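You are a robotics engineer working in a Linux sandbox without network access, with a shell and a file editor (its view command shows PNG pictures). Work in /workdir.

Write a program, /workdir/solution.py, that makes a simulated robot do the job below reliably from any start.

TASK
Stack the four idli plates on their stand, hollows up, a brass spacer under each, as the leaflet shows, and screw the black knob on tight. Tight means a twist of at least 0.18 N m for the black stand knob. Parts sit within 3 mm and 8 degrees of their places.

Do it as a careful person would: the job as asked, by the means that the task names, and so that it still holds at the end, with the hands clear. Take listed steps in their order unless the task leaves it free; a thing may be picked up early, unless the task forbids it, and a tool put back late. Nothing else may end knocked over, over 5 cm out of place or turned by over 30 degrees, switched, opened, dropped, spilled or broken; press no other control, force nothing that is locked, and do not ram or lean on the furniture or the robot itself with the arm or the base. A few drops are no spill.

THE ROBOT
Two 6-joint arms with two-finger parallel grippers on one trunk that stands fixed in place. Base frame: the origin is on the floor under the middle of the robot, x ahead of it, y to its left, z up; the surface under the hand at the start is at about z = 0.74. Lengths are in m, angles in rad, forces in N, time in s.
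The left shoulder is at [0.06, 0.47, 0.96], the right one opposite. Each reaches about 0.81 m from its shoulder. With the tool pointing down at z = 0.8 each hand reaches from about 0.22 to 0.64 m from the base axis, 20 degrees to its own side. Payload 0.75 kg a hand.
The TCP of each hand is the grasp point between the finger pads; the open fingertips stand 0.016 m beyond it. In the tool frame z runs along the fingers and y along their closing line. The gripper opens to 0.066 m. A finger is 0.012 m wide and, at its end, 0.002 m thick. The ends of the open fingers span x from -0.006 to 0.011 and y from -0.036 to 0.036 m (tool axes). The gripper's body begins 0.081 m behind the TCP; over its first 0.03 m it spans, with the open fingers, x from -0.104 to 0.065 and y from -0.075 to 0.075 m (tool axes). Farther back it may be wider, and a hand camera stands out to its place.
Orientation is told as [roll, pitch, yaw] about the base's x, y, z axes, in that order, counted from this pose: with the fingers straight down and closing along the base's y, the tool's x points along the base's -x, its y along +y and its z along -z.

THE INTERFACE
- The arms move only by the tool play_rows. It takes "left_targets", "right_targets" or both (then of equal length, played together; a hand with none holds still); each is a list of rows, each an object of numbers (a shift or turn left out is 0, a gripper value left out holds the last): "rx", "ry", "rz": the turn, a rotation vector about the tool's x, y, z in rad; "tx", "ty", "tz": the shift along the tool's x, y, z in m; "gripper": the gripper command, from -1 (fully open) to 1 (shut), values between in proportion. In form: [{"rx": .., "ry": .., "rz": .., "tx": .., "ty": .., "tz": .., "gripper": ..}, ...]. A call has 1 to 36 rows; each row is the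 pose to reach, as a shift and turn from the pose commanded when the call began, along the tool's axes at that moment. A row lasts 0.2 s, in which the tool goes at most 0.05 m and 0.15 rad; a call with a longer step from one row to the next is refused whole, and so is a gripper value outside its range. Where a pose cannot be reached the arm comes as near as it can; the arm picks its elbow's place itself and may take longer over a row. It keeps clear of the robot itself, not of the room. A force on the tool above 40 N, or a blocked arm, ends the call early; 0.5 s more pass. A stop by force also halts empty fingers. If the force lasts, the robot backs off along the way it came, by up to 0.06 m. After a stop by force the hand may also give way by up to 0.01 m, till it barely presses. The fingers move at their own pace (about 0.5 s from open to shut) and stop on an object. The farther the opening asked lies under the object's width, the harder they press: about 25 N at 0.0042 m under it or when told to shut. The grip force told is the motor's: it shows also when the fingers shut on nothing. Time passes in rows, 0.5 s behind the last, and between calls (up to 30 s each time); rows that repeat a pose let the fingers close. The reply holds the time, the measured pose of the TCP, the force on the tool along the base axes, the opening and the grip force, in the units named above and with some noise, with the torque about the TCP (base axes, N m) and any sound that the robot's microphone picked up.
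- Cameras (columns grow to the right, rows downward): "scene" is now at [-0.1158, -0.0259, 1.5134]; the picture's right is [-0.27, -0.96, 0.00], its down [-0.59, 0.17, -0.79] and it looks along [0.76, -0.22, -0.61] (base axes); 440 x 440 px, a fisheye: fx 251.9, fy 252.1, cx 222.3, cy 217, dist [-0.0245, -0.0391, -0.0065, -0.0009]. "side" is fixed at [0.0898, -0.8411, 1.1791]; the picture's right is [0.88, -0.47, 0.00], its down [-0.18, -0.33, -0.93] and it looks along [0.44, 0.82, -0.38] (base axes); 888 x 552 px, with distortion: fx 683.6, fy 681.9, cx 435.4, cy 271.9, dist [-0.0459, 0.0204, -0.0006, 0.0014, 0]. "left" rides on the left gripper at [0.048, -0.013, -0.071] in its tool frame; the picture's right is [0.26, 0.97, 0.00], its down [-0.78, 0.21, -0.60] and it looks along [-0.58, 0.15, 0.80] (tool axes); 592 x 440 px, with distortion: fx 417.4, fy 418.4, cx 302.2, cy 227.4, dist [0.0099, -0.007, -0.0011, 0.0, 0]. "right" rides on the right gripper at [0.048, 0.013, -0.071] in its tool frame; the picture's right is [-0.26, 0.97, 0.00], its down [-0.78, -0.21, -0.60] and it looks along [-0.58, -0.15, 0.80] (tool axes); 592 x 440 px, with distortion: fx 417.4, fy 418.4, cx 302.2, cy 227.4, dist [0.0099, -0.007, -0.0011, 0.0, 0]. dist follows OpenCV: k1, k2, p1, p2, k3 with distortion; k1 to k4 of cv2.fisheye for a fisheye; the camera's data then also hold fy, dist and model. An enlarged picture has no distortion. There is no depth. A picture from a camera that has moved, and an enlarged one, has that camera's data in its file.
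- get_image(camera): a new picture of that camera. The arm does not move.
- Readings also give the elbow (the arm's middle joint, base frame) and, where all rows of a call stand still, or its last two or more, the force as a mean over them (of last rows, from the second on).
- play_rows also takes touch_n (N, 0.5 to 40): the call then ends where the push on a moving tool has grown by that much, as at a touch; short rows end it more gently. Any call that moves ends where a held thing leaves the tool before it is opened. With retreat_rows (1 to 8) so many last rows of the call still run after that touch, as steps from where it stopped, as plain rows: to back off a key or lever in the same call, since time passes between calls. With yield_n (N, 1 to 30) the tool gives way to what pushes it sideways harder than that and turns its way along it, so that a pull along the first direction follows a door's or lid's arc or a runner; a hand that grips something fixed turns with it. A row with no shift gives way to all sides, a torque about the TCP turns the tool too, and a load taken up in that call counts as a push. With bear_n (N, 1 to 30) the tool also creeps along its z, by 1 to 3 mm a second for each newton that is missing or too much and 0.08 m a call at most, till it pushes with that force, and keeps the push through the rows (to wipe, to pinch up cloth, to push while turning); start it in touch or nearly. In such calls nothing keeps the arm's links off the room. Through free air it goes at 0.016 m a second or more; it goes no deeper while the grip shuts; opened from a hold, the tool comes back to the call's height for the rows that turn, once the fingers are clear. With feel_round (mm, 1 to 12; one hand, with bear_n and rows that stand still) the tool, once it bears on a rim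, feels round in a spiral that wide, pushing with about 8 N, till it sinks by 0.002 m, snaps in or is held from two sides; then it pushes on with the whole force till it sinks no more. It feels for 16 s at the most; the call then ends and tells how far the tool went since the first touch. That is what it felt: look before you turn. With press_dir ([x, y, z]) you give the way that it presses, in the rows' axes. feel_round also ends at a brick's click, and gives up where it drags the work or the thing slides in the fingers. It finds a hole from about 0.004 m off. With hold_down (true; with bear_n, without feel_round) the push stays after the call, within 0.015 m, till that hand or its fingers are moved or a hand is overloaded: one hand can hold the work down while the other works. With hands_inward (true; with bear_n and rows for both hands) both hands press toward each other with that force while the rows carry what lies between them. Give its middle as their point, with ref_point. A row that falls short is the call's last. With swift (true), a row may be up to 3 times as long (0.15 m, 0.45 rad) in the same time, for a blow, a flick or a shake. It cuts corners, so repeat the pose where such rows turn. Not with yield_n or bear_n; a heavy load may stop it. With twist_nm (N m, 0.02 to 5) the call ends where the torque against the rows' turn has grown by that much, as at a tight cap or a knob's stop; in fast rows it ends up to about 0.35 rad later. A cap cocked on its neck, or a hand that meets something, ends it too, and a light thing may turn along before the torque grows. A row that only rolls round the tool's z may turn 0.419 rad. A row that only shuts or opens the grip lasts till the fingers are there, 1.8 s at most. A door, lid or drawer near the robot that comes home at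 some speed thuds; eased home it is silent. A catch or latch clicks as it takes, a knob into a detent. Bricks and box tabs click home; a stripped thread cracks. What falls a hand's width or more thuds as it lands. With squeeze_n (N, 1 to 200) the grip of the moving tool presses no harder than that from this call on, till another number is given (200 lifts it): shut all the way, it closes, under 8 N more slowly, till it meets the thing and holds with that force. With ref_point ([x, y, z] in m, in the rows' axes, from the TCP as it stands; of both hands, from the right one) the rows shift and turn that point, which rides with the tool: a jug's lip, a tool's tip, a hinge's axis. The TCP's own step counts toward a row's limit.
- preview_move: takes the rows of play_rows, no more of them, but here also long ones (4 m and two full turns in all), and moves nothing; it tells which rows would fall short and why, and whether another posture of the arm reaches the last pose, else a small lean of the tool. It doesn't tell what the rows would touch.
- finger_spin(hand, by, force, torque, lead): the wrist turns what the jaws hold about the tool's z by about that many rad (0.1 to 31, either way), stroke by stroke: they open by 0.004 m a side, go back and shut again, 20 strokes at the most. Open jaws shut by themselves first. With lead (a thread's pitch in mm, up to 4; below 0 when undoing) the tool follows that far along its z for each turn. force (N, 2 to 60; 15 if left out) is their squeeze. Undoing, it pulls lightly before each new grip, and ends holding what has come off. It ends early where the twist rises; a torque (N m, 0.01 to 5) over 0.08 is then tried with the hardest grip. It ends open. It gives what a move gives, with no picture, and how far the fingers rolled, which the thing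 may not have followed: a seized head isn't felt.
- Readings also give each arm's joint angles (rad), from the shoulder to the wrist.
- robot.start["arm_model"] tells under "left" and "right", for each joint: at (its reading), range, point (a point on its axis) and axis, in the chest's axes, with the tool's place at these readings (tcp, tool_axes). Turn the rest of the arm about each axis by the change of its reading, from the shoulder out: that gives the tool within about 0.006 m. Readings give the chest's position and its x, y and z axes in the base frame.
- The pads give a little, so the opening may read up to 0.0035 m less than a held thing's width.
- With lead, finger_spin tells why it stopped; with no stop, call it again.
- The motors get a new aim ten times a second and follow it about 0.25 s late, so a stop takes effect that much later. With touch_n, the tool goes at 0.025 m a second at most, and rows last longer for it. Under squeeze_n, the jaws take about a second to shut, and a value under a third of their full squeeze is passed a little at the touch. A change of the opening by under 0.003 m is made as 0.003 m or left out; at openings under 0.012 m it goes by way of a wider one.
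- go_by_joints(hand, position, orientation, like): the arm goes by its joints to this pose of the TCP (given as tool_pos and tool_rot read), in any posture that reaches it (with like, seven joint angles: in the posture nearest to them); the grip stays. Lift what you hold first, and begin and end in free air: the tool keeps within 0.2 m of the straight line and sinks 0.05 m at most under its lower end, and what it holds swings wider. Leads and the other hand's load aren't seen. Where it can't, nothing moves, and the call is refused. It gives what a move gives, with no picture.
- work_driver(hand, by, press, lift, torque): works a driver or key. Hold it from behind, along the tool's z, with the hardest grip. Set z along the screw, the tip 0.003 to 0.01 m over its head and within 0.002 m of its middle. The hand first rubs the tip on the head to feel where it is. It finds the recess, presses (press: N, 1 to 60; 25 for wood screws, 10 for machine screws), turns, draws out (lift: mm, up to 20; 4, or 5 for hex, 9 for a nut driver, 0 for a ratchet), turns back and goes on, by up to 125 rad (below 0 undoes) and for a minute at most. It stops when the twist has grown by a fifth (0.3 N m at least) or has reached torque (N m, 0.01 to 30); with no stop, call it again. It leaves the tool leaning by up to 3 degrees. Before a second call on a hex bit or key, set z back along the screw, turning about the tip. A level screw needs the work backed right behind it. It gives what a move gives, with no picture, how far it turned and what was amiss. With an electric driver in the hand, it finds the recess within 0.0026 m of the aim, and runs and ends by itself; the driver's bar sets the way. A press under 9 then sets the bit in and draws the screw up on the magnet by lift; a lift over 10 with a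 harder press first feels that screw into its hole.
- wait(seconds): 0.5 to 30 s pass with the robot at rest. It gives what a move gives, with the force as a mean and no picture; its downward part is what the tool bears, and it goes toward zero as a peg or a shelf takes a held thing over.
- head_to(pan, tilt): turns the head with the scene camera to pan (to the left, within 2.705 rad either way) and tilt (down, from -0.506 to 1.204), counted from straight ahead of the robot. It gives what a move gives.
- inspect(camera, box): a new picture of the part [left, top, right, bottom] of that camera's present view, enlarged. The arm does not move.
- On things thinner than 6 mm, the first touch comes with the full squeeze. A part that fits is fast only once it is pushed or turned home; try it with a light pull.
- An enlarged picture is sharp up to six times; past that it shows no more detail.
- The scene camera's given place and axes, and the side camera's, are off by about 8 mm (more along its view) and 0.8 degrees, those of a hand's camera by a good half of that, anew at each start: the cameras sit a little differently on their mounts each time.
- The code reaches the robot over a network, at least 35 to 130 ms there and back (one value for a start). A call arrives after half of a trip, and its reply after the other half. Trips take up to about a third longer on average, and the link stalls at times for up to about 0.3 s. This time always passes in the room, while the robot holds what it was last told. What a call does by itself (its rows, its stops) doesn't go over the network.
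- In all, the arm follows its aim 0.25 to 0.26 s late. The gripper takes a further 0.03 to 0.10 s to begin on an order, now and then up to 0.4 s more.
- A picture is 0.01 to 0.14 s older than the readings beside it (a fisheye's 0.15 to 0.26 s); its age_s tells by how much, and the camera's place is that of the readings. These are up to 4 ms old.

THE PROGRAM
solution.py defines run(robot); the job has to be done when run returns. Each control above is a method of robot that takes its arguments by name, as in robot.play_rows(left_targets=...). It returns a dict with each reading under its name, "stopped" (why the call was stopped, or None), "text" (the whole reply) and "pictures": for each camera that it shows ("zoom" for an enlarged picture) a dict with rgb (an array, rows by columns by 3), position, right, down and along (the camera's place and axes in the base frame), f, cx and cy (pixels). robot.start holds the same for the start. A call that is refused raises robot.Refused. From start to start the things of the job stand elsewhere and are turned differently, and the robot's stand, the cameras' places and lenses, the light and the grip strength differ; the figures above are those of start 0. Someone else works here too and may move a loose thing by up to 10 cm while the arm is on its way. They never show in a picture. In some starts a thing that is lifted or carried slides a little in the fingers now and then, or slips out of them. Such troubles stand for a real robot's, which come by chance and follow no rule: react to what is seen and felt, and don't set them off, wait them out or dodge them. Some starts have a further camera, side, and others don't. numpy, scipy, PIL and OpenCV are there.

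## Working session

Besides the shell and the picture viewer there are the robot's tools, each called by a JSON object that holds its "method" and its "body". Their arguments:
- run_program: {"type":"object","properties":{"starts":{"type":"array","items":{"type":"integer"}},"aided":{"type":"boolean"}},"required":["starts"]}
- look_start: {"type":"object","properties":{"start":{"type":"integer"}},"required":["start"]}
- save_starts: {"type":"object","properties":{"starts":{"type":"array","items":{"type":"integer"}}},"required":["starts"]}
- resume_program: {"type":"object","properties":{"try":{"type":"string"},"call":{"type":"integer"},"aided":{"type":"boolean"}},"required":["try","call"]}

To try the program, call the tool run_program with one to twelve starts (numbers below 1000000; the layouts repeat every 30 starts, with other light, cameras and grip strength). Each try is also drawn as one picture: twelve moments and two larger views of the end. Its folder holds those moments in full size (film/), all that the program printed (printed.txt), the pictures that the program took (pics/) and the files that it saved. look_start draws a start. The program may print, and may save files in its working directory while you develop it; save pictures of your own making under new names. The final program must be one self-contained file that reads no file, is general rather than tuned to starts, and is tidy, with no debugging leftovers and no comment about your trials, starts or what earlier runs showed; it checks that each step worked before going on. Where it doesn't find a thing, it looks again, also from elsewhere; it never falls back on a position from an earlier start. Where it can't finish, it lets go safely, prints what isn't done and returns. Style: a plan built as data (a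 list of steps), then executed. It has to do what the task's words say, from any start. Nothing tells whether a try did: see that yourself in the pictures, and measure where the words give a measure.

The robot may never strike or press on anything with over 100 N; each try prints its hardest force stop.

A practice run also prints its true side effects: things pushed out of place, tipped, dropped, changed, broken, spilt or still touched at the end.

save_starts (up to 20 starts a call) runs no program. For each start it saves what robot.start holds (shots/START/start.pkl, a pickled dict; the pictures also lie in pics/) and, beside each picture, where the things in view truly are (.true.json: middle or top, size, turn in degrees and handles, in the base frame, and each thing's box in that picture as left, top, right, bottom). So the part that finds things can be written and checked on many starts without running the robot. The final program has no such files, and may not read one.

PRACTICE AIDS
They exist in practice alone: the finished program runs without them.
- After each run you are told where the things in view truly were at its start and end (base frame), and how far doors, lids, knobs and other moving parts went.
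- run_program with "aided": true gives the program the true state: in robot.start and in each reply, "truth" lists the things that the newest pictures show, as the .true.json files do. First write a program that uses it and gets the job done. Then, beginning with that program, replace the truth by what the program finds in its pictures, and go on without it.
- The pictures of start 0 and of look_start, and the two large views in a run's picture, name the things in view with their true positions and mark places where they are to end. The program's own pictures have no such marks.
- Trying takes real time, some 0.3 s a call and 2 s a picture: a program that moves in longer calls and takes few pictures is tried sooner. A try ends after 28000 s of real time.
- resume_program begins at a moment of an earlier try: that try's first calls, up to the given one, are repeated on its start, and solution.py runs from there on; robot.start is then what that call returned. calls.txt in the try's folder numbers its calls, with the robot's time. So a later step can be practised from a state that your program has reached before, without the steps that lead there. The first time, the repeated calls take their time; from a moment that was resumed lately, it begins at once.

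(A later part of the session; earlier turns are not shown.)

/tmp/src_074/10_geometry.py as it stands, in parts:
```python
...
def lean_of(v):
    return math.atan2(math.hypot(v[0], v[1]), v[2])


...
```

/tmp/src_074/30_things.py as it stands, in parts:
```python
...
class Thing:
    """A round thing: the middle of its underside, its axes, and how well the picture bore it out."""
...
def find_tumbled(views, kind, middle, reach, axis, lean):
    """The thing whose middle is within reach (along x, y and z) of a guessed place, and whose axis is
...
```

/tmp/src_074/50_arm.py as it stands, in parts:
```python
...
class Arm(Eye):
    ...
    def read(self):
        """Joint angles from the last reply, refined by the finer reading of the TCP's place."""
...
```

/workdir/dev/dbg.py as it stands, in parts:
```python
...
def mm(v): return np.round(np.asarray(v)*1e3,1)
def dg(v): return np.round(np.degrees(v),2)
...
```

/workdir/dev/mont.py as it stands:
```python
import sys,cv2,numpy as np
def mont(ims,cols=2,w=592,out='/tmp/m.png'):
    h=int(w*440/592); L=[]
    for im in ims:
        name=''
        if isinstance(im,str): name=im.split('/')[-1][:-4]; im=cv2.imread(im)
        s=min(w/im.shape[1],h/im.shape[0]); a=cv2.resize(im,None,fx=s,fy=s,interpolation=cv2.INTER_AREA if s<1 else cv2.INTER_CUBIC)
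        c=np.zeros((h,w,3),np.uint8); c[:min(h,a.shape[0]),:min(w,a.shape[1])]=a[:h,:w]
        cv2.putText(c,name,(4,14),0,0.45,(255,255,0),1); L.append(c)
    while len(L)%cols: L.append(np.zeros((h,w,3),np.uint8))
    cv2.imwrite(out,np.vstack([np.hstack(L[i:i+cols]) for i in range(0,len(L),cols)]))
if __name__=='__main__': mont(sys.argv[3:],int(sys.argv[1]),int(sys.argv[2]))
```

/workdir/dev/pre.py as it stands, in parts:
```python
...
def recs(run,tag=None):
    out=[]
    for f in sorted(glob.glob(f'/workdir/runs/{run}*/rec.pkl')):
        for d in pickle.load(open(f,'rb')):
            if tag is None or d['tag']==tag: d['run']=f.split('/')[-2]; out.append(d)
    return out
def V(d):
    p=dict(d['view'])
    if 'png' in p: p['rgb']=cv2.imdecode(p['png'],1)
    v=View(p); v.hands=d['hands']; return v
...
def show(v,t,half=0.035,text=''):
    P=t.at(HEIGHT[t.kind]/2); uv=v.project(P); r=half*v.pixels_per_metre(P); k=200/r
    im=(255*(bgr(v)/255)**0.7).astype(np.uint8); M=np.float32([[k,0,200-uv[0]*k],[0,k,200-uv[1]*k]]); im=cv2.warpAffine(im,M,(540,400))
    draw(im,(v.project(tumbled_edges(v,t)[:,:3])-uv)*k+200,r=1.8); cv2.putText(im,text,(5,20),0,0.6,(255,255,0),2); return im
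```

```bash
cd /workdir; for d in runs/076_*; do echo $d; grep "TROUBLE\|look knob\|looked\|across\|settle\|spot\|PICKED\|END\|close\|Error" $d/log.txt | cut -c1-110 | cut -d' ' -f2- | tr '\n' '|'; echo; done
```

```text
runs/076_start119
look knob [ 15.3 -12.5 -17.1] [ 0.04 -0.03] 0.4844|look knob [ 11.3 -12.1  -4.5] [-0.    0.01] 0.1875|TROUBLE take the knob the knob does not stand where it seemed to |looked over [ 522.2 -568.8  754.5] 180 83.79 0.5850899|across 18.2 45 -24.16|close [1.2 0.5 0. ] 0.3571 180|settle [-0.8  0.  -0.1]|spot [ 450. -570.  740.] 0.0525 0.1099 0 -38 96.96|looked over [ 433.4 -568.7  756.7] 96.82 164 0.6500317|across 9.076 10.42 -1.19|close [0.5 0.5 0. ] 0.5927 96.82|settle [0.3 0.7 0.9]|spot [ 360. -560.  740.] 0.04625 0.09221 0 -38 48.65|looked over [ 334.6 -557.5  757.2] 95.73 167.2 0.62040424|across 10.24 3.5 4.63|close [0.3 0.  0. ] 0.6354 95.73|settle [0.1 0.5 0.4]|spot [ 420. -570.  740.] 0.051310938 0.1064 0 -38 54.39|looked over [ 399.2 -559.2  756.7] 95.22 159.6 0.6222928|across 9.865 10.42 -5.5|close [0. 0. 0.] 0.6308 95.22|settle [-0.1  0.3  0.4]|spot [ 330. -560.  740.] 0.0475 0.0869 0 -38 46.7|TROUBLE take the knob no loose knob is to be seen |looked over [ 305.8 -551.1  757. ] 97.72 163.6 0.57070833|across 11.41 3.5 1.72|close [-3.5  5.   0. ] 0.02486 97.72|TROUBLE take the knob the knob is not before the fingers |looked over [ 331.1 -610.9  756.8] 95.71 35.37 0.6601386|across 3.804 38 65.26|close [-0.5  0.   0. ] 0.4275 95.71|settle [ 0.5 -0.1 -0.7]|spot [ 390. -560.  740.] 0.044999998 0.1141 2.4 45 12.64|look knob [ 3.1 -1.9 -2.5] [-0.  0.] 0.9531|close [-0.2  0.1 -0.9] 0.8281 0.06|settle [-0.8 -0.  -0.4]|PICKED|END [('d knob', [0.391, -0.559, 0.754], 0, 77.0)]|
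runs/076_start149
look knob [ 13.7 -13.2 -13.1] [ 0.02 -0.01] 0.5156|look knob [  8.  -13.7   1.7] [-0.    0.01] 0.1562|TROUBLE take the knob the knob does not stand where it seemed to |looked over [ 523.2 -567.8  754.5] 179 66.77 0.5570903|across 18.21 45.01 -31.26|close [-1.   1.5  0. ] 0.4561 179|settle [-0.5  0.4 -0.2]|spot [ 510. -460.  740.] 0.04155192 0.4384 0 -38 96.62|looked over [ 495.3 -455.   761. ] 95.14 -177.6 0.50361145|across 8.631 10.42 0.4|close [0.3 1.  0. ] 0.5401 95.14|settle [-0.   0.6  0.7]|spot [ 450. -310.  740.] 0.02795085 0.5168 0 -38 47.04|looked over [ 426.3 -315.6  761.2] 97.1 -153.6 0.5918011|across 16.13 10.42 3.43|close [-0.5  1.5  0. ] 0.3913 97.1|settle [ 0.6 -0.3 -0.6]|spot [ 310. -170.  740.] 0.0475 0.4215 0 -38 48.63|looked over [ 300.3 -181.5  754.7] 63.1 -127.7 0.7231964|across 3.342 10.42 2.03|close [-0.2  1.   0. ] 0.5256 63.1|settle [0.4 0.6 0.4]|spot [ 300. -110.  740.] 0.044999998 0.4035 0 -38 14.78|TROUBLE take the knob no loose knob is to be seen |look knob [ 2.1 -1.3 -3.7] [-0.   -0.02] 0.7656|close [-1.2  1.7  0.3] 0.8594 0.05|settle [0.4 0.3 0.9]|PICKED|END [('d knob', [0.299, -0.109, 0.754], 0, -98.0)]|
runs/076_start179
looked over [ 524.  -569.   754.3] 179 66.77 0.6013795|across 18.2 45.01 -31.15|close [-2.5  0.8  0. ] 0.479 179|settle [-0.5  0.1 -0.4]|spot [ 510. -460.  740.] 0.040253103 0.4532 0 -38 96.67|looked over [ 496.9 -459.3  760.5] 95.23 -174.6 0.51324975|across 8.672 17.33 3.87|close [ 0.  -0.5  0. ] 0.5582 95.23|settle [-0.1  0.3  0. ]|spot [ 450. -310.  740.] 0.030052036 0.4786 0 -38 39.65|looked over [ 430.  -318.7  760. ] 95.24 -151.6 0.5468139|across 16.18 10.42 5.96|close [ 0.2 -0.5  0. ] 0.4059 95.24|settle [-0.   0.4 -0.4]|spot [ 310. -170.  740.] 0.04625 0.4141 0 -38 46.75|looked over [ 292.5 -187.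   755.8] 95.03 -128 0.6314952|across 9.366 10.42 1.38|close [ 0.5 -0.5  0. ] 0.5177 95.03|settle [0.4 0.7 0.1]|spot [ 300. -120.  740.] 0.044999998 0.3742 0 -38 46.71|TROUBLE take the knob no loose knob is to be seen |looked over [ 291.9 -129.2  753.8] 67.08 -123.5 0.7162704|across 3.736 10.42 0.71|close [ 0.5 -0.5  0. ] 0.5943 67.08|settle [-0.4 -0.3 -0.1]|spot [310.  40. 740.] 0.046266887 0.3386 -2.4 -38 18.82|look knob [ 2.9 -0.5 -5.1] [0.01 0.  ] 0.8438|close [-0.3  0.7  0.1] 0.7667 0.29|settle [-0.3 -0.1  0.3]|PICKED|END [('d knob', [0.308, 0.04, 0.754], 0, 112.0)]|
runs/076_start59
look knob [ 15.  -12.6 -15.2] [-0.01 -0.01] 0.5312|look knob [ 10.7 -11.9  -2.8] [-0.01  0.01] 0.1562|TROUBLE take the knob the knob does not stand where it seemed to |looked over [ 521.5 -569.2  755.2] 179.6 150.3 0.5553543|across 18.13 45 22.42|close [-1.3  0.   0. ] 0.5021 179.6|settle [ 0.2  0.2 -0.8]|spot [ 510. -460.  740.] 0.040716242 0.4107 0 -38 96.09|looked over [ 494.9 -454.4  759.7] 95.96 -176.2 0.48523894|across 8.786 10.42 1.7|close [0.3 0.5 0. ] 0.5852 95.96|settle [ 0.3  0.1 -0.1]|spot [ 580. -470.  740.] 0.03625 0.4938 2.4 -38 47.2|look knob [-6.9 -2.7 -0.7] [ 0.01 -0.03] 0.2188|look knob [ -0.1  -4.4 -11.2] [-0.02  0.01] 0.1875|TROUBLE take the knob the knob does not stand where it seemed to |looked over [ 587.4 -478.6  758. ] 67.76 -41.21 0.3579049|TROUBLE take the knob no loose knob is to be seen |looked over [ 586.7 -478.1  757.7] 76.91 -34.99 0.34369415|TROUBLE take the knob no loose knob is to be seen |looked over [ 586.4 -477.6  758.7] 78.36 -37.08 0.3567384|TROUBLE take the knob no loose knob is to be seen |looked over [ 586.9 -478.3  757.7] 76.91 -34.99 0.3454799|TROUBLE take the knob no loose knob is to be seen |looked over [ 587.4 -478.6  758.2] 67.76 -41.21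 0.360996|TROUBLE take the knob no loose knob is to be seen |looked over [ 586.5 -478.1  758. ] 73.56 -37.6 0.34428272|TROUBLE take the knob no loose knob is to be seen |looked over [ 587.4 -478.6  758. ] 67.77 -41.19 0.36319846|TROUBLE take the knob no loose knob is to be seen |looked over [ 586.7 -478.6  757.2] 79.4 -34.77 0.34308207|TROUBLE take the knob no loose knob is to be seen |END [('d knob', [0.588, -0.477, 0.758], 64, 36.0)]|
runs/076_start89
look knob [ 15.3 -12.5 -17. ] [ 0.03 -0.02] 0.5625|look knob [ 12.5 -12.3  -5.9] [-0.01 -0.02] 0.1406|TROUBLE take the knob the knob does not stand where it seemed to |looked over [ 522.3 -569.4  755.5] 180 83.79 0.571978|across 18.2 45 -24.08|close [-0.2  0.8  0. ] 0.3877 180|settle [-0.6 -0.1  0.5]|spot [ 450. -570.  740.] 0.05125 0.1336 0 -38 96.88|looked over [ 435.8 -567.4  757. ] 96.55 161.8 0.63200843|across 8.951 10.42 -3.54|close [0. 0. 0.] 0.6095 96.55|settle [-0.3  0.7 -0.1]|spot [ 370. -560.  740.] 0.046097722 0.1077 0 -38 48.75|looked over [ 345.6 -556.2  756.7] 96.07 168.9 0.6226133|across 10.04 3.5 5.39|close [0.3 0.5 0. ] 0.5466 96.07|settle [-0.6  0.3  0.6]|spot [ 430. -570.  740.] 0.049999997 0.1287 0 -38 54.25|looked over [ 406.  -571.3  756.7] 96.74 164.4 0.6156663|across 9.823 10.42 0.7|close [0.  0.2 0. ] 0.6893 96.74|settle [-0.   0.3  0.7]|spot [ 340. -560.  740.] 0.0475 0.115 0 -38 48.3|TROUBLE take the knob no loose knob is to be seen |looked over [ 317.7 -551.8  756.7] 95.94 160.9 0.61546516|across 10.77 3.5 -1.4|close [0.3 0.2 0. ] 0.578 95.94|settle [0.4 0.  0.5]|spot [ 400. -560.  740.] 0.044999998 0.1144 0 -38 54.38|look knob [ 4.  -4.8 -5.5] [-0.1   0.05] 0.3438|look knob [ 5.5 -5.8 -6.3] [-0.04  0.03] 0.4844|TROUBLE take the knob the knob does not stand where it seemed to |looked over [ 390.6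 -554.   754.5] 63.61 160.4 0.71352744|across 4.351 3.5 -5.16|close [0.2 0.5 0. ] 0.6408 63.61|settle [ 0.5 -0.4  0.4]|spot [ 470. -570.  740.] 0.04875 0.1239 0 -38 22.32|looked over [ 444.8 -563.2  756.7] 94.87 164.5 0.58410096|across 8.598 10.42 -1.83|close [0.3 0.2 0. ] 0.6587 94.87|settle [-0.2 -0.4 -0.6]|spot [ 370. -560.  740.] 0.046097722 0.1161 0 -38 46.45|look knob [ 3.4 -4.8 -5.8] [-0.08  0.02] 0.3906|look knob [ 2.4 -6.2 -3.5] [-0.  0.] 0.5|TROUBLE take the knob the knob does not stand where it seemed to |looked over [ 356.8 -556.2  755.2] 64.73 163.3 0.714311|across 4.504 3.5 -0.53|close [0.5 0.8 0. ] 0.6562 64.73|settle [ 0.6 -0.5  0.1]|spot [ 440. -570.  740.] 0.0525 0.1271 0 -38 23.26|look knob [ 3.1 -2.4 -2.6] [-0.02  0.01] 0.9531|close [ 0.3  0.7 -0.4] 0.8594 0.05|settle [0.8 0.2 0.7]|PICKED|END [('d knob', [0.445, -0.57, 0.754], 0, 137.0)]|
```

```bash
cd /workdir; cat > /tmp/t1.py <<'E'
exec(open('/workdir/dev/pre.py').read())
R=[d for d in recs('076_start59') if d['tag']=='look_over']
ims=[]
for k in (2,4):
    vs=[V(d) for d in R[k:k+2]]; g=R[k]['loc']['guess']; g=Thing('knob',g['base'],g['axes'])
    t=find_tumbled(vs,'knob',g.centre,[0.014]*3,g.axis,math.pi); print(mm(g.centre),mm(t.centre),dg(lean_of(t.axis)),t.quality)
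    ims.append(np.hstack([show(v,t,0.035) for v in vs]))
cv2.imwrite('/tmp/m.png',cv2.resize(np.vstack(ims),None,fx=0.8,fy=0.8))
E
python3 /tmp/t1.py; grep "strays" runs/076_start59/log.txt | sed -n 3,6p | cut -c1-200
```

```text
[ 495.4 -455.2  758.5] [ 494.9 -454.4  759.7] 95.96 0.48523894
[ 584.2 -478.1  758.5] [ 587.4 -478.6  758. ] 67.76 0.3579049
200 strays knob [(array([ 584.2, -478.1,  758.5]), 0.61), (array([736.6, -24.5, 758.5]), 0.35), (array([ 413.1, -356.2,  770.8]), 0.29), (array([359.1, 603. , 758.5]), 0.21), (array([ 551.7, -729.2,  
210 strays knob [(array([287.7, 267.5, 758.5]), 0.22), (array([458.8, 280.6, 770.8]), 0.32)]
218 strays knob [(array([722.3, 140.7, 758.5]), 0.2), (array([774.1,  74.4, 758.5]), 0.11), (array([400.1, 534.6, 758.5]), 0.33)]
232 strays knob [(array([482.8, 344.5, 758.5]), 0.15), (array([740. , -69.3, 758.5]), 0.23), (array([732.3, 138.8, 758.5]), 0.21), (array([ 813.9, -149.8,  758.5]), 0.08), (array([590.5, 382.2, 758.5]
```

View /tmp/m.png

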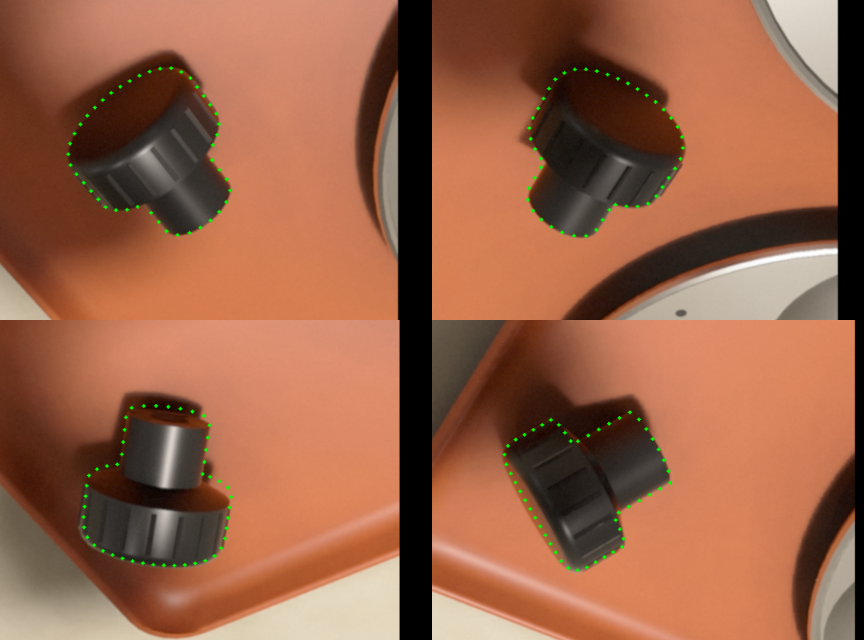

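```bash
cd /workdir && cp /tmp/solution_075.py solution.py && wc -l src/*.py solution.py && diff -r /tmp/src_074 src; ls dev; cat dev/s13.py; cat dev/build.sh; cat dev/final.py
```

```text
    90 src/10_geometry.py
   222 src/20_camera.py
   324 src/30_things.py
   120 src/40_survey.py
   339 src/50_arm.py
    51 src/55_head.py
   886 src/60_job.py
  1990 solution.py
  4022 total
diff -r /tmp/src_074/60_job.py src/60_job.py
786c786,787
<             self.lift(arm, self.grasp(arm, thing, R, unit(UP - R[:, 2])))
---
>             off_table = 0.0055 * max(-thing.axis[2], 0) * (thing.kind == 'knob')      # a knob on its head is gripped higher
>             self.lift(arm, self.grasp(arm, thing, R, unit(UP - R[:, 2]), off_table))
859c860
< ATTEMPTS = 7
---
> ATTEMPTS = 10
base.py
build.sh
cam.py
dbg.py
e1.py
e2.py
e3.py
e4.py
e5.py
e6.py
e7.py
e8.py
e9.py
ed.py
final.py
full.py
k1.py
k2.py
kin.py
last.sh
mont.py
pre.py
s1.py
s10.py
s11.py
s12.py
s13.py
s2.py
s3.py
s4.py
s5.py
s6.py
s7.py
s8.py
s9.py
vis1.py
vis2.py
which
@guarded
def run(robot):
    j=Job(robot)
    for step in PLAN[:3]: carry_out(j,*step)
    def take(j):
        t=j.choose('knob'); arm=j.nearest_arm(t.base); j.pick(arm,t); log('PICKED'); j.withdraw()
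    j.bring_stand=lambda: None; j.take_stock=lambda: None; j.stagger=lambda: None
    carry_out(j,'take the knob',take); log('END',truths(robot,'knob'))
#!/bin/bash
cd /workdir; cat src/*.py dev/dbg.py "$@" > solution.py; python3 -c "import ast;ast.parse(open('solution.py').read())"
import glob,re,ast
out=[]
for f in sorted(glob.glob('/workdir/src/*.py')):
    for l in open(f):
        if re.match(r'\s*(if [^:]*: )?log\(',l): continue
        out.append(l)
s=''.join(out).rstrip('\n')+'\n'
ast.parse(s)
open('/workdir/solution.py','w').write(s)
print(len(s.splitlines()),'lines')
```

```bash
cd /workdir && sed -n 1,420p src/60_job.py
```

```text
# ---------------------------------------------------------------- the job

ORDER = ['spacer', 'plate'] * 4 + ['knob']                   # what goes on the rod, from below
WIDTH = {'spacer': 2 * SPACER_RADIUS, 'plate': 2 * HUB_RADIUS, 'knob': 2 * KNOB_RADIUS}
SEATS = TABLE + BOSS_TOP + np.cumsum([0] + [HEIGHT[kind] for kind in ORDER])
TIP = TABLE + ROD_TOP
CRUISE = TIP + 0.07                      # the TCP's height for passing over the rod
BESIDE = 0.22                            # how far from the rod a hand passes the stack at any height
GRIP_HEIGHT = {'spacer': 0.0095, 'plate': HUB_HEIGHT - 0.0013, 'knob': 0.0225}
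GRIP_POINT = {'spacer': np.array([0.0033, 0, 0.011]), 'plate': np.array([0.0033, 0, 0.011]),
              'knob': np.array([0.0005, 0, 0.009])}
ENTRY = {'spacer': 0.0065, 'plate': 0.0065, 'knob': 0.004}      # so far below the rod's tip, a thing has gone on
SCREW_POINT = np.array([0.0, 0.0, 0.003])
ROD_POINT = np.array([0.003, 0, 0.008])
ROD_ROOM = 0.118                         # how much rod may stand above the grip of a tilted hand
TILTS = -38 * DEG, 45 * DEG              # between these the hand's body stays off the table
PROFILE = {'spacer': [(SPACER_RADIUS, 0)], 'plate': [(HUB_RADIUS, 0)], 'knob': KNOB_STEM + KNOB_HEAD}
TUMBLES = {'spacer': (UP, math.pi), 'plate': (-UP, 18 * DEG), 'knob': (UP, math.pi)}      # an axis, and leans from it
FEEL = [0.0009 * toward(k * THIRD) for k in (0, 1, 2, 0.5, 1.5, 2.5)]      # where to try beside the rod's tip as seen
AIM_TWIST, ENOUGH_TWIST = 0.39, 0.28     # as read, with the wrist's own friction; the task asks for 0.18 N m


def need(condition, complaint):
    if not condition:
        raise Trouble(complaint)


def level_of(count):
    """The height of the top plate's underside with so many things on the rod, or the foot's if there is no plate."""
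    return SEATS[2 * (count // 2) - 1] if count >= 2 else TABLE


def upright_tilt(held):
    """The tilt of the hand at which a held thing stands upright."""
    return math.atan2(-held.axis[0], -held.axis[2])


class Job:
    def __init__(self, robot):
        self.body = Body(robot)
        self.arms = list(self.body.arms.values())
        self.head = Head(self.body)
        self.calibrated = False
        self.pan = 0.0                   # where the head looks from
        self.count = 0                   # how many things are on the rod
        self.unsure = False              # whether one more may have got on
        self.loose = []                  # the things still to be put on, as last seen
        self.doubted = []                # where a thing seemed to stand, but a nearer look did not bear it out
        self.missed = []                 # the grips that did not work: the thing's place and the tool's axes
        self.stand = None                # the middle of the foot's underside
        self.viewer = None               # the arm whose view of the stand holds at present
        self.rise = 0.0                  # how much higher than it is that arm sees the rod's tip
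        self.yaw = self.due_yaw = 0.0    # how the top plate is turned, and how it should be
        self.table_view = self.foot = None
        self.area = None                 # the corners of the part of the table where the things lay at first
        self.feel = itertools.cycle(FEEL)

    # Getting about

    def park(self, *arms):
        self.body.play({arm: arm.track(arm.over(arm.chain.shoulder + [0.26, 0, 0.07], hand_frame(0, 0), CRUISE))
                        for arm in arms or self.arms})

    def other(self, arm):
        return self.arms[1 - self.arms.index(arm)]

    def make_way(self, arm):
        if abs(arm.pose()[0][1] - arm.chain.shoulder[1]) > 0.05:
            self.park(arm)

    def route(self, arm, p, R):
        """Waypoints to a pose: low over the table, or over the rod's height if the hand passes near the stand."""
        if self.stand is not None:
            low = arm.over(p, R, TRAY + 0.08)
            poses = [arm.pose(q) for q in arm.track(low)]
            room = BESIDE if arm.held else 0.15
            if all(np.linalg.norm(flat(p - self.stand)) > room and self.clear_of_stand(p, R) for p, R in poses):
                return low
        return arm.over(p, R, CRUISE)

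    def has_route(self, arm, p, R):
        try:
            return bool(arm.track(self.route(arm, p, R)))
        except Trouble:
            return False

    def travel(self, arm, p, R, **options):
        """Moves an arm to a pose, with the other arm out of the way."""
        self.make_way(self.other(arm))
        arm.go(*self.route(arm, p, R), **options)

    def viewpoint(self, arm, target, aside, elevation, distance):
        """A pose to look at a target from: flatter or steeper than asked where the reach needs it, and
        farther where the stand is in the way."""
        for farther, flatter in itertools.product(np.arange(0, 0.3, 0.05), np.r_[0:35:4, -8, -16, -24] * DEG):
            p, R = arm.viewpoint(target, arm.bearing(target) + aside, elevation - flatter, distance + farther)
            q = arm.joints_for(p, R)
            if q is not None and q[2] > 0.6 and self.clear_of_stand(p, R):
                if farther: log('farther', farther)
                return p, R
        raise Trouble(f'the {arm.side} arm cannot get a view of {np.round(target, 2)}')

    def clear_of_stand(self, p, R):
        """Whether the hand, taken as a row of balls, keeps off the rod and the plates on it."""
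        return self.stand is None or all(
            math.hypot(max(np.linalg.norm((p - back * R[:, 2] - self.stand)[:2]) - radius, 0),
                       max(p[2] - back * R[2, 2] - top, 0)) > size
            for back, size in ((0, 0.05), (0.05, 0.07), (0.1, 0.11), (0.2, 0.06))
            for radius, top in ((PLATE_RADIUS, SEATS[self.count]), (0, TIP)))

    def least_tilt(self, arm, target, aside, point, tilts=range(30, 71, 5), bend=0.6):
        """Tool axes, tilted as little as the reach allows, with which a point of the tool gets to target."""
        for tilt in tilts:
            R = hand_frame(arm.bearing(target) + aside, tilt * DEG)
            q = arm.joints_for(target - R @ point, R)
            if q is not None and q[2] > (bend if tilt else 0.3):
                return R
        raise Trouble(f'the {arm.side} arm cannot reach the stand')

    def nearest_arm(self, place):
        return min(self.arms, key=lambda arm: np.linalg.norm(arm.chain.shoulder - place))

    @property
    def tip(self):
        return np.r_[self.stand[:2], TIP + self.rise]

    # Finding things

    def find_stand(self, eye, top):
        """The stand in a view of the table, by its foot or its top plate. Returns whether it was found."""
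        for level in sorted({level_of(self.count + self.unsure), level_of(self.count)}, reverse=True):
            for thing in eye.gather(top, 'plate' if level > TABLE else 'foot', level):
                if thing.seen_height > level - 0.012 and not thing.leans:
                    self.foot, self.stand = thing, np.r_[thing.base[:2], TABLE]
                    return True
        return False

    def on_rod(self, kind, eye, point):
        """Whether what an eye sees at a point may be one of the things on the rod."""
        rod = np.array([np.r_[self.stand[:2], z + MIDDLE[kind]] for z in SEATS[:self.count + 1]])
        return np.linalg.norm(np.cross(rod - eye, unit(point - eye)), axis=1).min() < 0.012

    def find_loose(self, eye, top, kind):
        """The things of a kind in a view of the table that stand upright and are not on the rod."""
        things = (thing for thing in eye.gather(top, kind, TRAY) if not self.on_rod(kind, thing.eye, thing.at(MIDDLE[kind]))
                  and (kind == 'plate' or all(np.linalg.norm(thing.base - place) > 0.005 for place in self.doubted)))
        return list(itertools.islice(things, ORDER[self.count:].count(kind)))

    def other_views(self):
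        """Views of the table from the hands, for what the head does not see."""
        for arm in self.arms:
            for x, y in ((0.42, 0.3), (0.42, 0.85), (0.6, 0.5)):
                target = np.array([x, y * arm.chain.shoulder[1], TABLE])
                self.travel(arm, *self.viewpoint(arm, target, 0, 55 * DEG, 0.42), opening=OPEN)
                yield arm, arm.table()

    def survey(self):
        self.viewer = None
        self.park()
        self.head.aim(self.pan, 0.9)
        self.table_view = self.head.table()
        if not self.find_stand(self.head, self.table_view):
            need(any(self.find_stand(*view) for view in self.other_views()), 'the stand is nowhere to be seen')
            self.foot = None
            self.park()
        self.loose = [thing for kind in HEIGHT for thing in self.find_loose(self.head, self.table_view, kind)]
        log('survey', mm(self.stand), [(t.kind, mm(t.base[:2]), round(t.quality, 2)) for t in self.loose])

    def choose(self, kind):
        """The next loose thing of a kind: none that lies under another, one that leans first, then the right
        side, and the nearer one first. Missing ones are looked for, and stood up if they have tumbled."""
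        for _ in range(4):
            things, stray = [thing for thing in self.loose if thing.kind == kind], None
            if len(things) < ORDER[self.count:].count(kind):
                stray = self.find_stray(self.head, self.table_view, kind)
                if stray is None and kind == 'plate' and self.count > 1:
                    stray = self.find_propped_plate()
            for view in () if things or stray else self.other_views():
                things = self.find_loose(*view, kind)
                self.loose += things
                stray = None if things else self.find_stray(*view, kind)
                if things or stray:
                    break
            if stray is None:
                break
            self.stand_up(*stray)
        need(things, f'no loose {kind} is to be seen')
        uppermost = [thing for thing in things
                     if all(other.seen_height <= thing.seen_height for other in things
                            if np.linalg.norm(other.base - thing.base) < 1.8 * RADIUS[kind])]
        return min(uppermost, key=lambda thing: (not thing.leans, thing.base[1] > 0, thing.base[0]))

    def calibrate(self):
        """Each arm looks at the plates on its side from several places, and so learns how far its readings are off."""
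        plates, mounts = {}, {}
        for arm in self.arms:
            own = sorted((thing for thing in self.loose if thing.kind == 'plate' and self.nearest_arm(thing.base) is arm),
                         key=lambda thing: np.linalg.norm(thing.base - arm.chain.shoulder))
            need(own, f'no plate is to be seen on the {arm.side}')
            plates[arm], mounts[arm], arm.sightings = (own[0], own[:2][-1]), [], []
        self.area = [extreme([thing.base[:2] for thing in self.loose], 0) for extreme in (np.min, np.max)]
        for k, aside, elevation, distance in ((0, 0, 56, 0.26), (0, 0.7, 48, 0.22), (0, -0.7, 48, 0.22),
                                              (1, 0, 32, 0.24), (1, 0, 55, 0.22)):
            self.body.play({arm: arm.track([self.viewpoint(arm, plates[arm][k].at(PLATE_FACE), aside * arm.chain.sign,
                                                           elevation * DEG, distance)]) for arm in self.arms}, OPEN)
            for arm in self.arms:
                view = arm.look()
                mount, plate = arm.note_fingers(view), find_plate(view, plates[arm][k].base, 0.06)
                if mount is not None:
                    mounts[arm].append(mount)
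                if plate is not None:
                    arm.note_plate(view, plate, k, TRAY)
        pairs = []
        for arm in self.arms:
            need(mounts[arm] and len(arm.sightings) >= 4, f'the {arm.side} camera did not make out its fingers or the plates')
            arm.finger_mount = np.median(mounts[arm], 0)
            arm.mount = arm.finger_mount.copy()
            misfit = arm.learn()
            log('learn', arm.side, misfit, dg(arm.offsets), len(mounts[arm]), len(arm.sightings))
            need(misfit < 20, f'the views of the {arm.side} camera do not agree')
            for q, base, _, k, _ in arm.sightings:
                eye, R = arm.camera(*arm.pose(q))
                pairs.append((arm, Thing('plate', eye + R @ base), plates[arm][k]))
        if self.foot is not None:
            self.body.play({arm: arm.track(arm.over(*self.viewpoint(arm, self.stand + 0.08 * UP, 0, 35 * DEG, 0.33), 0.9))
                            for arm in self.arms})
            feet = [(arm, find_outline(arm.look(), 'foot', self.stand, [0.06, 0.06, 0]), self.foot) for arm in self.arms]
            pairs += [pair for pair in feet if pair[1].quality > 0.5]
            log('feet', [pair[1].quality for pair in feet])
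        misfit = self.head.agree(pairs)
        log('agree', misfit, mm(self.head.mount[:3]), dg(self.head.mount[3:]), [dg(a.offsets[0]) for a in self.arms])
        need(misfit < 15, 'the head and the hands do not see things in the same places')
        self.calibrated = True

    # The stand

    def see_stack(self, arm, count, turned=False):
        """Looks whether the stand carries so many things, each in its seat. Returns the top one as seen,
        or None. With turned, the top plate is new or has just been turned on the rod."""
        low = level_of(count)
        for aside in (0, 0.5, -0.5):
            base = np.r_[self.stand[:2], low]
            self.travel(arm, *self.viewpoint(arm, np.r_[base[:2], (low + TIP) / 2], aside, 40 * DEG, 0.22 + 0.55 * (TIP - low)),
                        opening=OPEN)
            if count < 2:
                top = seen = find_outline(arm.look(ball(base, 0.09)), 'foot', base, [0.025, 0.025, 0.006])
                log('foot', mm(seen.base - base), seen.quality)
                if seen.quality < 0.5:
                    continue
            else:
                top = seen = find_plate(arm.look(ball(base, 0.1)), base, 0.03)
                if seen is not None: log('top plate', mm(seen.base - base), dg(seen.axis[:2]), dg(wrap(seen.yaw - self.due_yaw, THIRD)), seen.quality)
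                if seen is None or abs(seen.base[2] - low) > 0.007 or lean_of(seen.axis) > 6 * DEG:
                    continue
            if count % 2:
                kind, base = ORDER[count - 1], seen.base + (SEATS[count - 1] - low) * UP
                play = 0.004 * (kind == 'knob')
                reach = [0.002, 0.002, 0.004 + play] if count > 1 else [0.007, 0.007, 0.004]
                axes = LEVEL if kind == 'knob' else frame_of(seen.axis)
                top = find_outline(arm.look(ball(base + MIDDLE[kind] * UP, 0.03)), kind, base + play * UP, reach, axes)
                top.gap = top.base[2] - base[2]
                log('top', kind, mm(top.base - base), top.quality)
                if top.quality < 0.45 or abs(top.gap - play) > 0.005 + play:
                    continue
            if count >= 2:
                self.due_yaw += 0 if turned else wrap(seen.yaw - self.yaw, THIRD)
                self.yaw = seen.yaw
            self.stand, self.viewer = np.r_[seen.base[:2], TABLE], arm
            self.rise = seen.base[2] - low - 0.001 * (count < 2)
            return top
        return None

    def find_tip(self, arm):
        """Takes the bearing of the rod's tip from two sides."""
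        need(self.viewer is arm or self.see_stack(arm, self.count), 'the stand is not as it was')
        guess, point = self.tip, np.array([-0.012, 0, 0.05])
        for sides in ((-0.55, 0.55), (0.75, -0.2), (-0.75, 0.25)):
            views = []
            for aside in sides:
                R = self.least_tilt(arm, guess + 0.02 * UP, aside, point)
                arm.go(*arm.over(guess - R @ point, R, TIP + 0.03))
                views.append(arm.look(ball(guess - 0.008 * UP, 0.024)))
            rod = find_rod(views, guess, min(0.025, TIP - SEATS[self.count] - 0.004), [0.007, 0.007, 0.002])
            log('rod', mm(rod.base[:2]), mm(rod.base - guess), rod.quality)
            if rod.quality > 0.55:
                self.stand, self.rise = np.r_[rod.base[:2], TABLE], (rod.base[2] + guess[2]) / 2 - TIP
                return
            need(self.stand_is_still_there(), 'the stand has been moved')
        raise Trouble("the rod's tip is not where it should be")

    def stand_is_still_there(self):
        """Whether the head sees the rims of the foot and the plates about as well here as anywhere near."""
        view = self.head.look(ball(self.stand + 0.03 * UP, 0.16))
        rims = [(FOOT_RADIUS, FOOT_RIM)] + [(PLATE_RADIUS, z - TABLE + PLATE_FACE) for z in SEATS[1:self.count:2]]
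        edges = np.vstack([near_edges(view, self.stand, LEVEL, r, z, 30) for r, z in rims])
        shifts = grid([0.11, 0.11, 0], 0.002)
        scores = shift_scores(view, view.tones, edges, shifts, 0.0014 * view.pixels_per_metre(self.stand), 0.12)
        here = scores[np.linalg.norm(shifts, axis=1) < 0.009].max()
        log('still', here, scores.max(), mm(shifts[scores.argmax()][:2]))
        return here > 0.8 * scores.max()

    def better_place(self):
        """A free place for the stand that both arms reach well, or None if it is well enough where it is."""
        room = free_room(self.table_view, self.stand, SEATS[self.count] - TABLE)
        spots = np.vstack([self.stand, self.table_view.points[room > FOOT_RADIUS + 0.008]])
        room = np.r_[0.1, room[room > FOOT_RADIUS + 0.008]]
        left, right = (np.linalg.norm((spots - arm.chain.shoulder)[:, :2], axis=1) for arm in self.arms)
        cost = (10 * np.maximum(right - 0.525, 0) + 5 * np.maximum(left - 0.61, 0)
                + 0.3 * np.linalg.norm(spots - self.stand, axis=1) + 3 * np.maximum(0.1 - room, 0))
        log('place', mm(self.stand), mm(spots[cost.argmin()]), cost[0], cost.min(), left[cost.argmin()], right[cost.argmin()])
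        return spots[cost.argmin()] if cost[0] > cost.min() + 0.15 else None

    def bring_stand(self):
        """Takes the stand by its rod to where both arms reach over it: lifted a little, or slid if plates weigh it down."""
        goal = self.better_place() if self.count < 7 else None
        if goal is None:
            return
        arm = self.nearest_arm(self.stand)
        self.find_tip(arm)
        grip = self.tip - 0.028 * UP
        R = self.least_tilt(arm, grip + 0.04 * UP, 0, ROD_POINT)
        self.viewer = None
        arm.go(*arm.over(grip - R @ ROD_POINT - 0.045 * toward(heading_of(R)), R, TIP + 0.03), opening=0.045)
        arm.go((grip - R @ ROD_POINT, R), step=0.015)
        arm.settle(ROD_POINT, grip, R, 0.001, 0.003)
        arm.stay(3, 0)
        log('rod width', arm.opening, dg(math.acos(-R[2, 2])))
        need(arm.opening > 0.002, 'the fingers missed the rod')
        lift = (0.032 if self.count < 2 else 0.014) * UP
        p, R = arm.pose()
        arm.go((p + lift, R), step=0.008)
        log('lifted', mm(arm.pose()[0] - p), self.body.now[arm.side + '_force'])
        p, R = arm.pose()
        try:
            arm.go((p + flat(goal - arm.point(ROD_POINT)), R), step=0.01, hold=2)
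        finally:
            log('carried', mm(arm.pose()[0] - p), dg(turn_of(arm.pose()[1] @ R.T)), self.body.now[arm.side + '_force'])
            p, R = arm.pose()
            arm.go((p - lift, R), step=0.004, hold=1)
        arm.stay(2, 0.045)
        self.stand = np.r_[arm.point(ROD_POINT)[:2], TABLE]
        p, R = arm.pose()
        arm.go((p - 0.06 * toward(heading_of(R)) + 0.01 * UP, R), step=0.02)
        need(self.see_stack(arm, self.count), 'the stand is not where it was set down')
        log('set down', mm(self.stand - goal))
        need(np.linalg.norm(self.stand - goal) < 0.02, 'the stand is not where it should be')

    # Taking a thing up

    def crowding(self, thing, p, R):
        """By how much, in all, the open fingers and the hand come too near to other things."""
        half = WIDTH[thing.kind] / 2 + 0.007
        fingers = np.array([[x, s * (half + 0.003 + 0.43 * back), FINGER_END - back] for s in (1, -1)
                            for back in (0, 0.01, 0.02, 0.04) for x in (-0.002 - 0.3 * back, 0.009 + 0.21 * back)])
        others = [(t.base, RADIUS[t.kind], t.base[2] + HEIGHT[t.kind]) for t in self.loose
                  if np.linalg.norm(t.base - thing.base) > 0.012]
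        others += [(self.stand, PLATE_RADIUS, SEATS[self.count]), (self.stand, 0.02, 2.0)]
        return sum(max(0.012 - np.maximum(np.linalg.norm((points - base)[:, :2], axis=1) - radius, points[:, 2] - top).min(), 0)
                   for points in (p + fingers @ R.T, p + HAND @ R.T) for base, radius, top in others)

    def misses(self, thing, R):
        """How many grips with about this closing line have failed on the thing."""
        return sum((S[:, 1] @ R[:, 1]) ** 8 for base, S in self.missed if np.linalg.norm(base - thing.base) < 0.008)

    def placing_axes(self, arm, held):
        """Tool axes that set a held thing upright over the rod, a plate turned against the one below."""
        R = frame_of(hand_frame(0, 0) @ held.axis).T @ hand_frame(0, 0)
        swing = arm.bearing(self.tip) - heading_of(R)
        if held.kind == 'plate' and self.count > 1:
            swing += wrap(self.due_yaw + THIRD / 2 - azimuth_of((R @ held.axes)[:, 0]) - swing, THIRD)
        return turn(UP * swing) @ R

    def choose_grip(self, arm, thing):
        """The tool's axes for taking a thing such that it can be put on the rod as well."""
        point, options = GRIP_POINT[thing.kind], []
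        for tilt in (0, 12, 25, 41) if thing.kind == 'knob' else (25, 33, 41, 50):
            for aside in np.arange(-150, 151, 10) * DEG:
                R = frame_of(thing.axis) @ hand_frame(arm.bearing(thing.base) + aside, tilt * DEG)
                p = thing.at(GRIP_HEIGHT[thing.kind]) - R @ point
                held = thing.in_hand(p, R)
                S = self.placing_axes(arm, held)
                options.append((0.12 * tilt + 0.5 * abs(aside) + 2 * wrap(heading_of(S) - arm.bearing(self.tip)) ** 2
                                + arm.strain((p, R), (p + 0.05 * UP, R), (self.tip + 0.025 * UP - S @ held.base, S))
                                + 400 * self.crowding(thing, p, R) + 3 * self.misses(thing, R), R))
        cost, R = min(options, key=lambda option: option[0])
        log('grip', cost, dg(math.acos(-R[2, 2])), dg(wrap(heading_of(R) - arm.bearing(thing.base))))
        need(cost < math.inf, f'the {thing.kind} is out of reach')
        return R

    def look_at(self, arm, thing):
        """A loose thing as the hand's camera sees it from a little way off."""
        for aside in (0, 0.6):
            self.travel(arm, *self.viewpoint(arm, thing.at(MIDDLE[thing.kind]), aside, 50 * DEG, 0.22), opening=OPEN)
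            if thing.kind == 'plate':
                seen = find_loose_plate(arm.look(), thing.base, 0.04)
            else:
                seen = find_outline(arm.look(ball(thing.base, 0.04)), thing.kind, thing.base, [0.012, 0.012, 0.005])
            if seen is not None: log('look', thing.kind, mm(seen.base - thing.base), dg(seen.axis[:2]), seen.quality)
            if seen is not None and seen.quality > 0.6:
                return seen
        self.doubted.append(thing.base)
        raise Trouble(f'the {thing.kind} does not stand where it seemed to')

    def look_closely(self, arm, thing):
        """A thing just ahead of the fingers, or between them."""
        view = arm.look(ball(thing.at(GRIP_HEIGHT[thing.kind]), 0.025))
        if thing.tumbled:
            seen = find_tumbled([view], thing.kind, thing.centre, [0.004, 0.004, 0], thing.axis, 0)
        else:
            seen = find_outline(view, thing.kind, thing.base, [0.005, 0.005, 0.002], thing.axes)
        log('close', mm(seen.base - thing.base), seen.quality, dg(lean_of(seen.axis)))
        need(seen.quality > (0.25 if thing.tumbled else 0.45), f'the {thing.kind} is not before the fingers')
        return seen

    def shut_on(self, arm, thing):
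        arm.stay(3, 0)
        log('width', arm.opening)
        need(-0.005 < arm.opening - WIDTH[thing.kind] < 0.002, f'the fingers did not close on the {thing.kind}')

    def grasp(self, arm, thing, R, way=UP, deeper=0.0):
```

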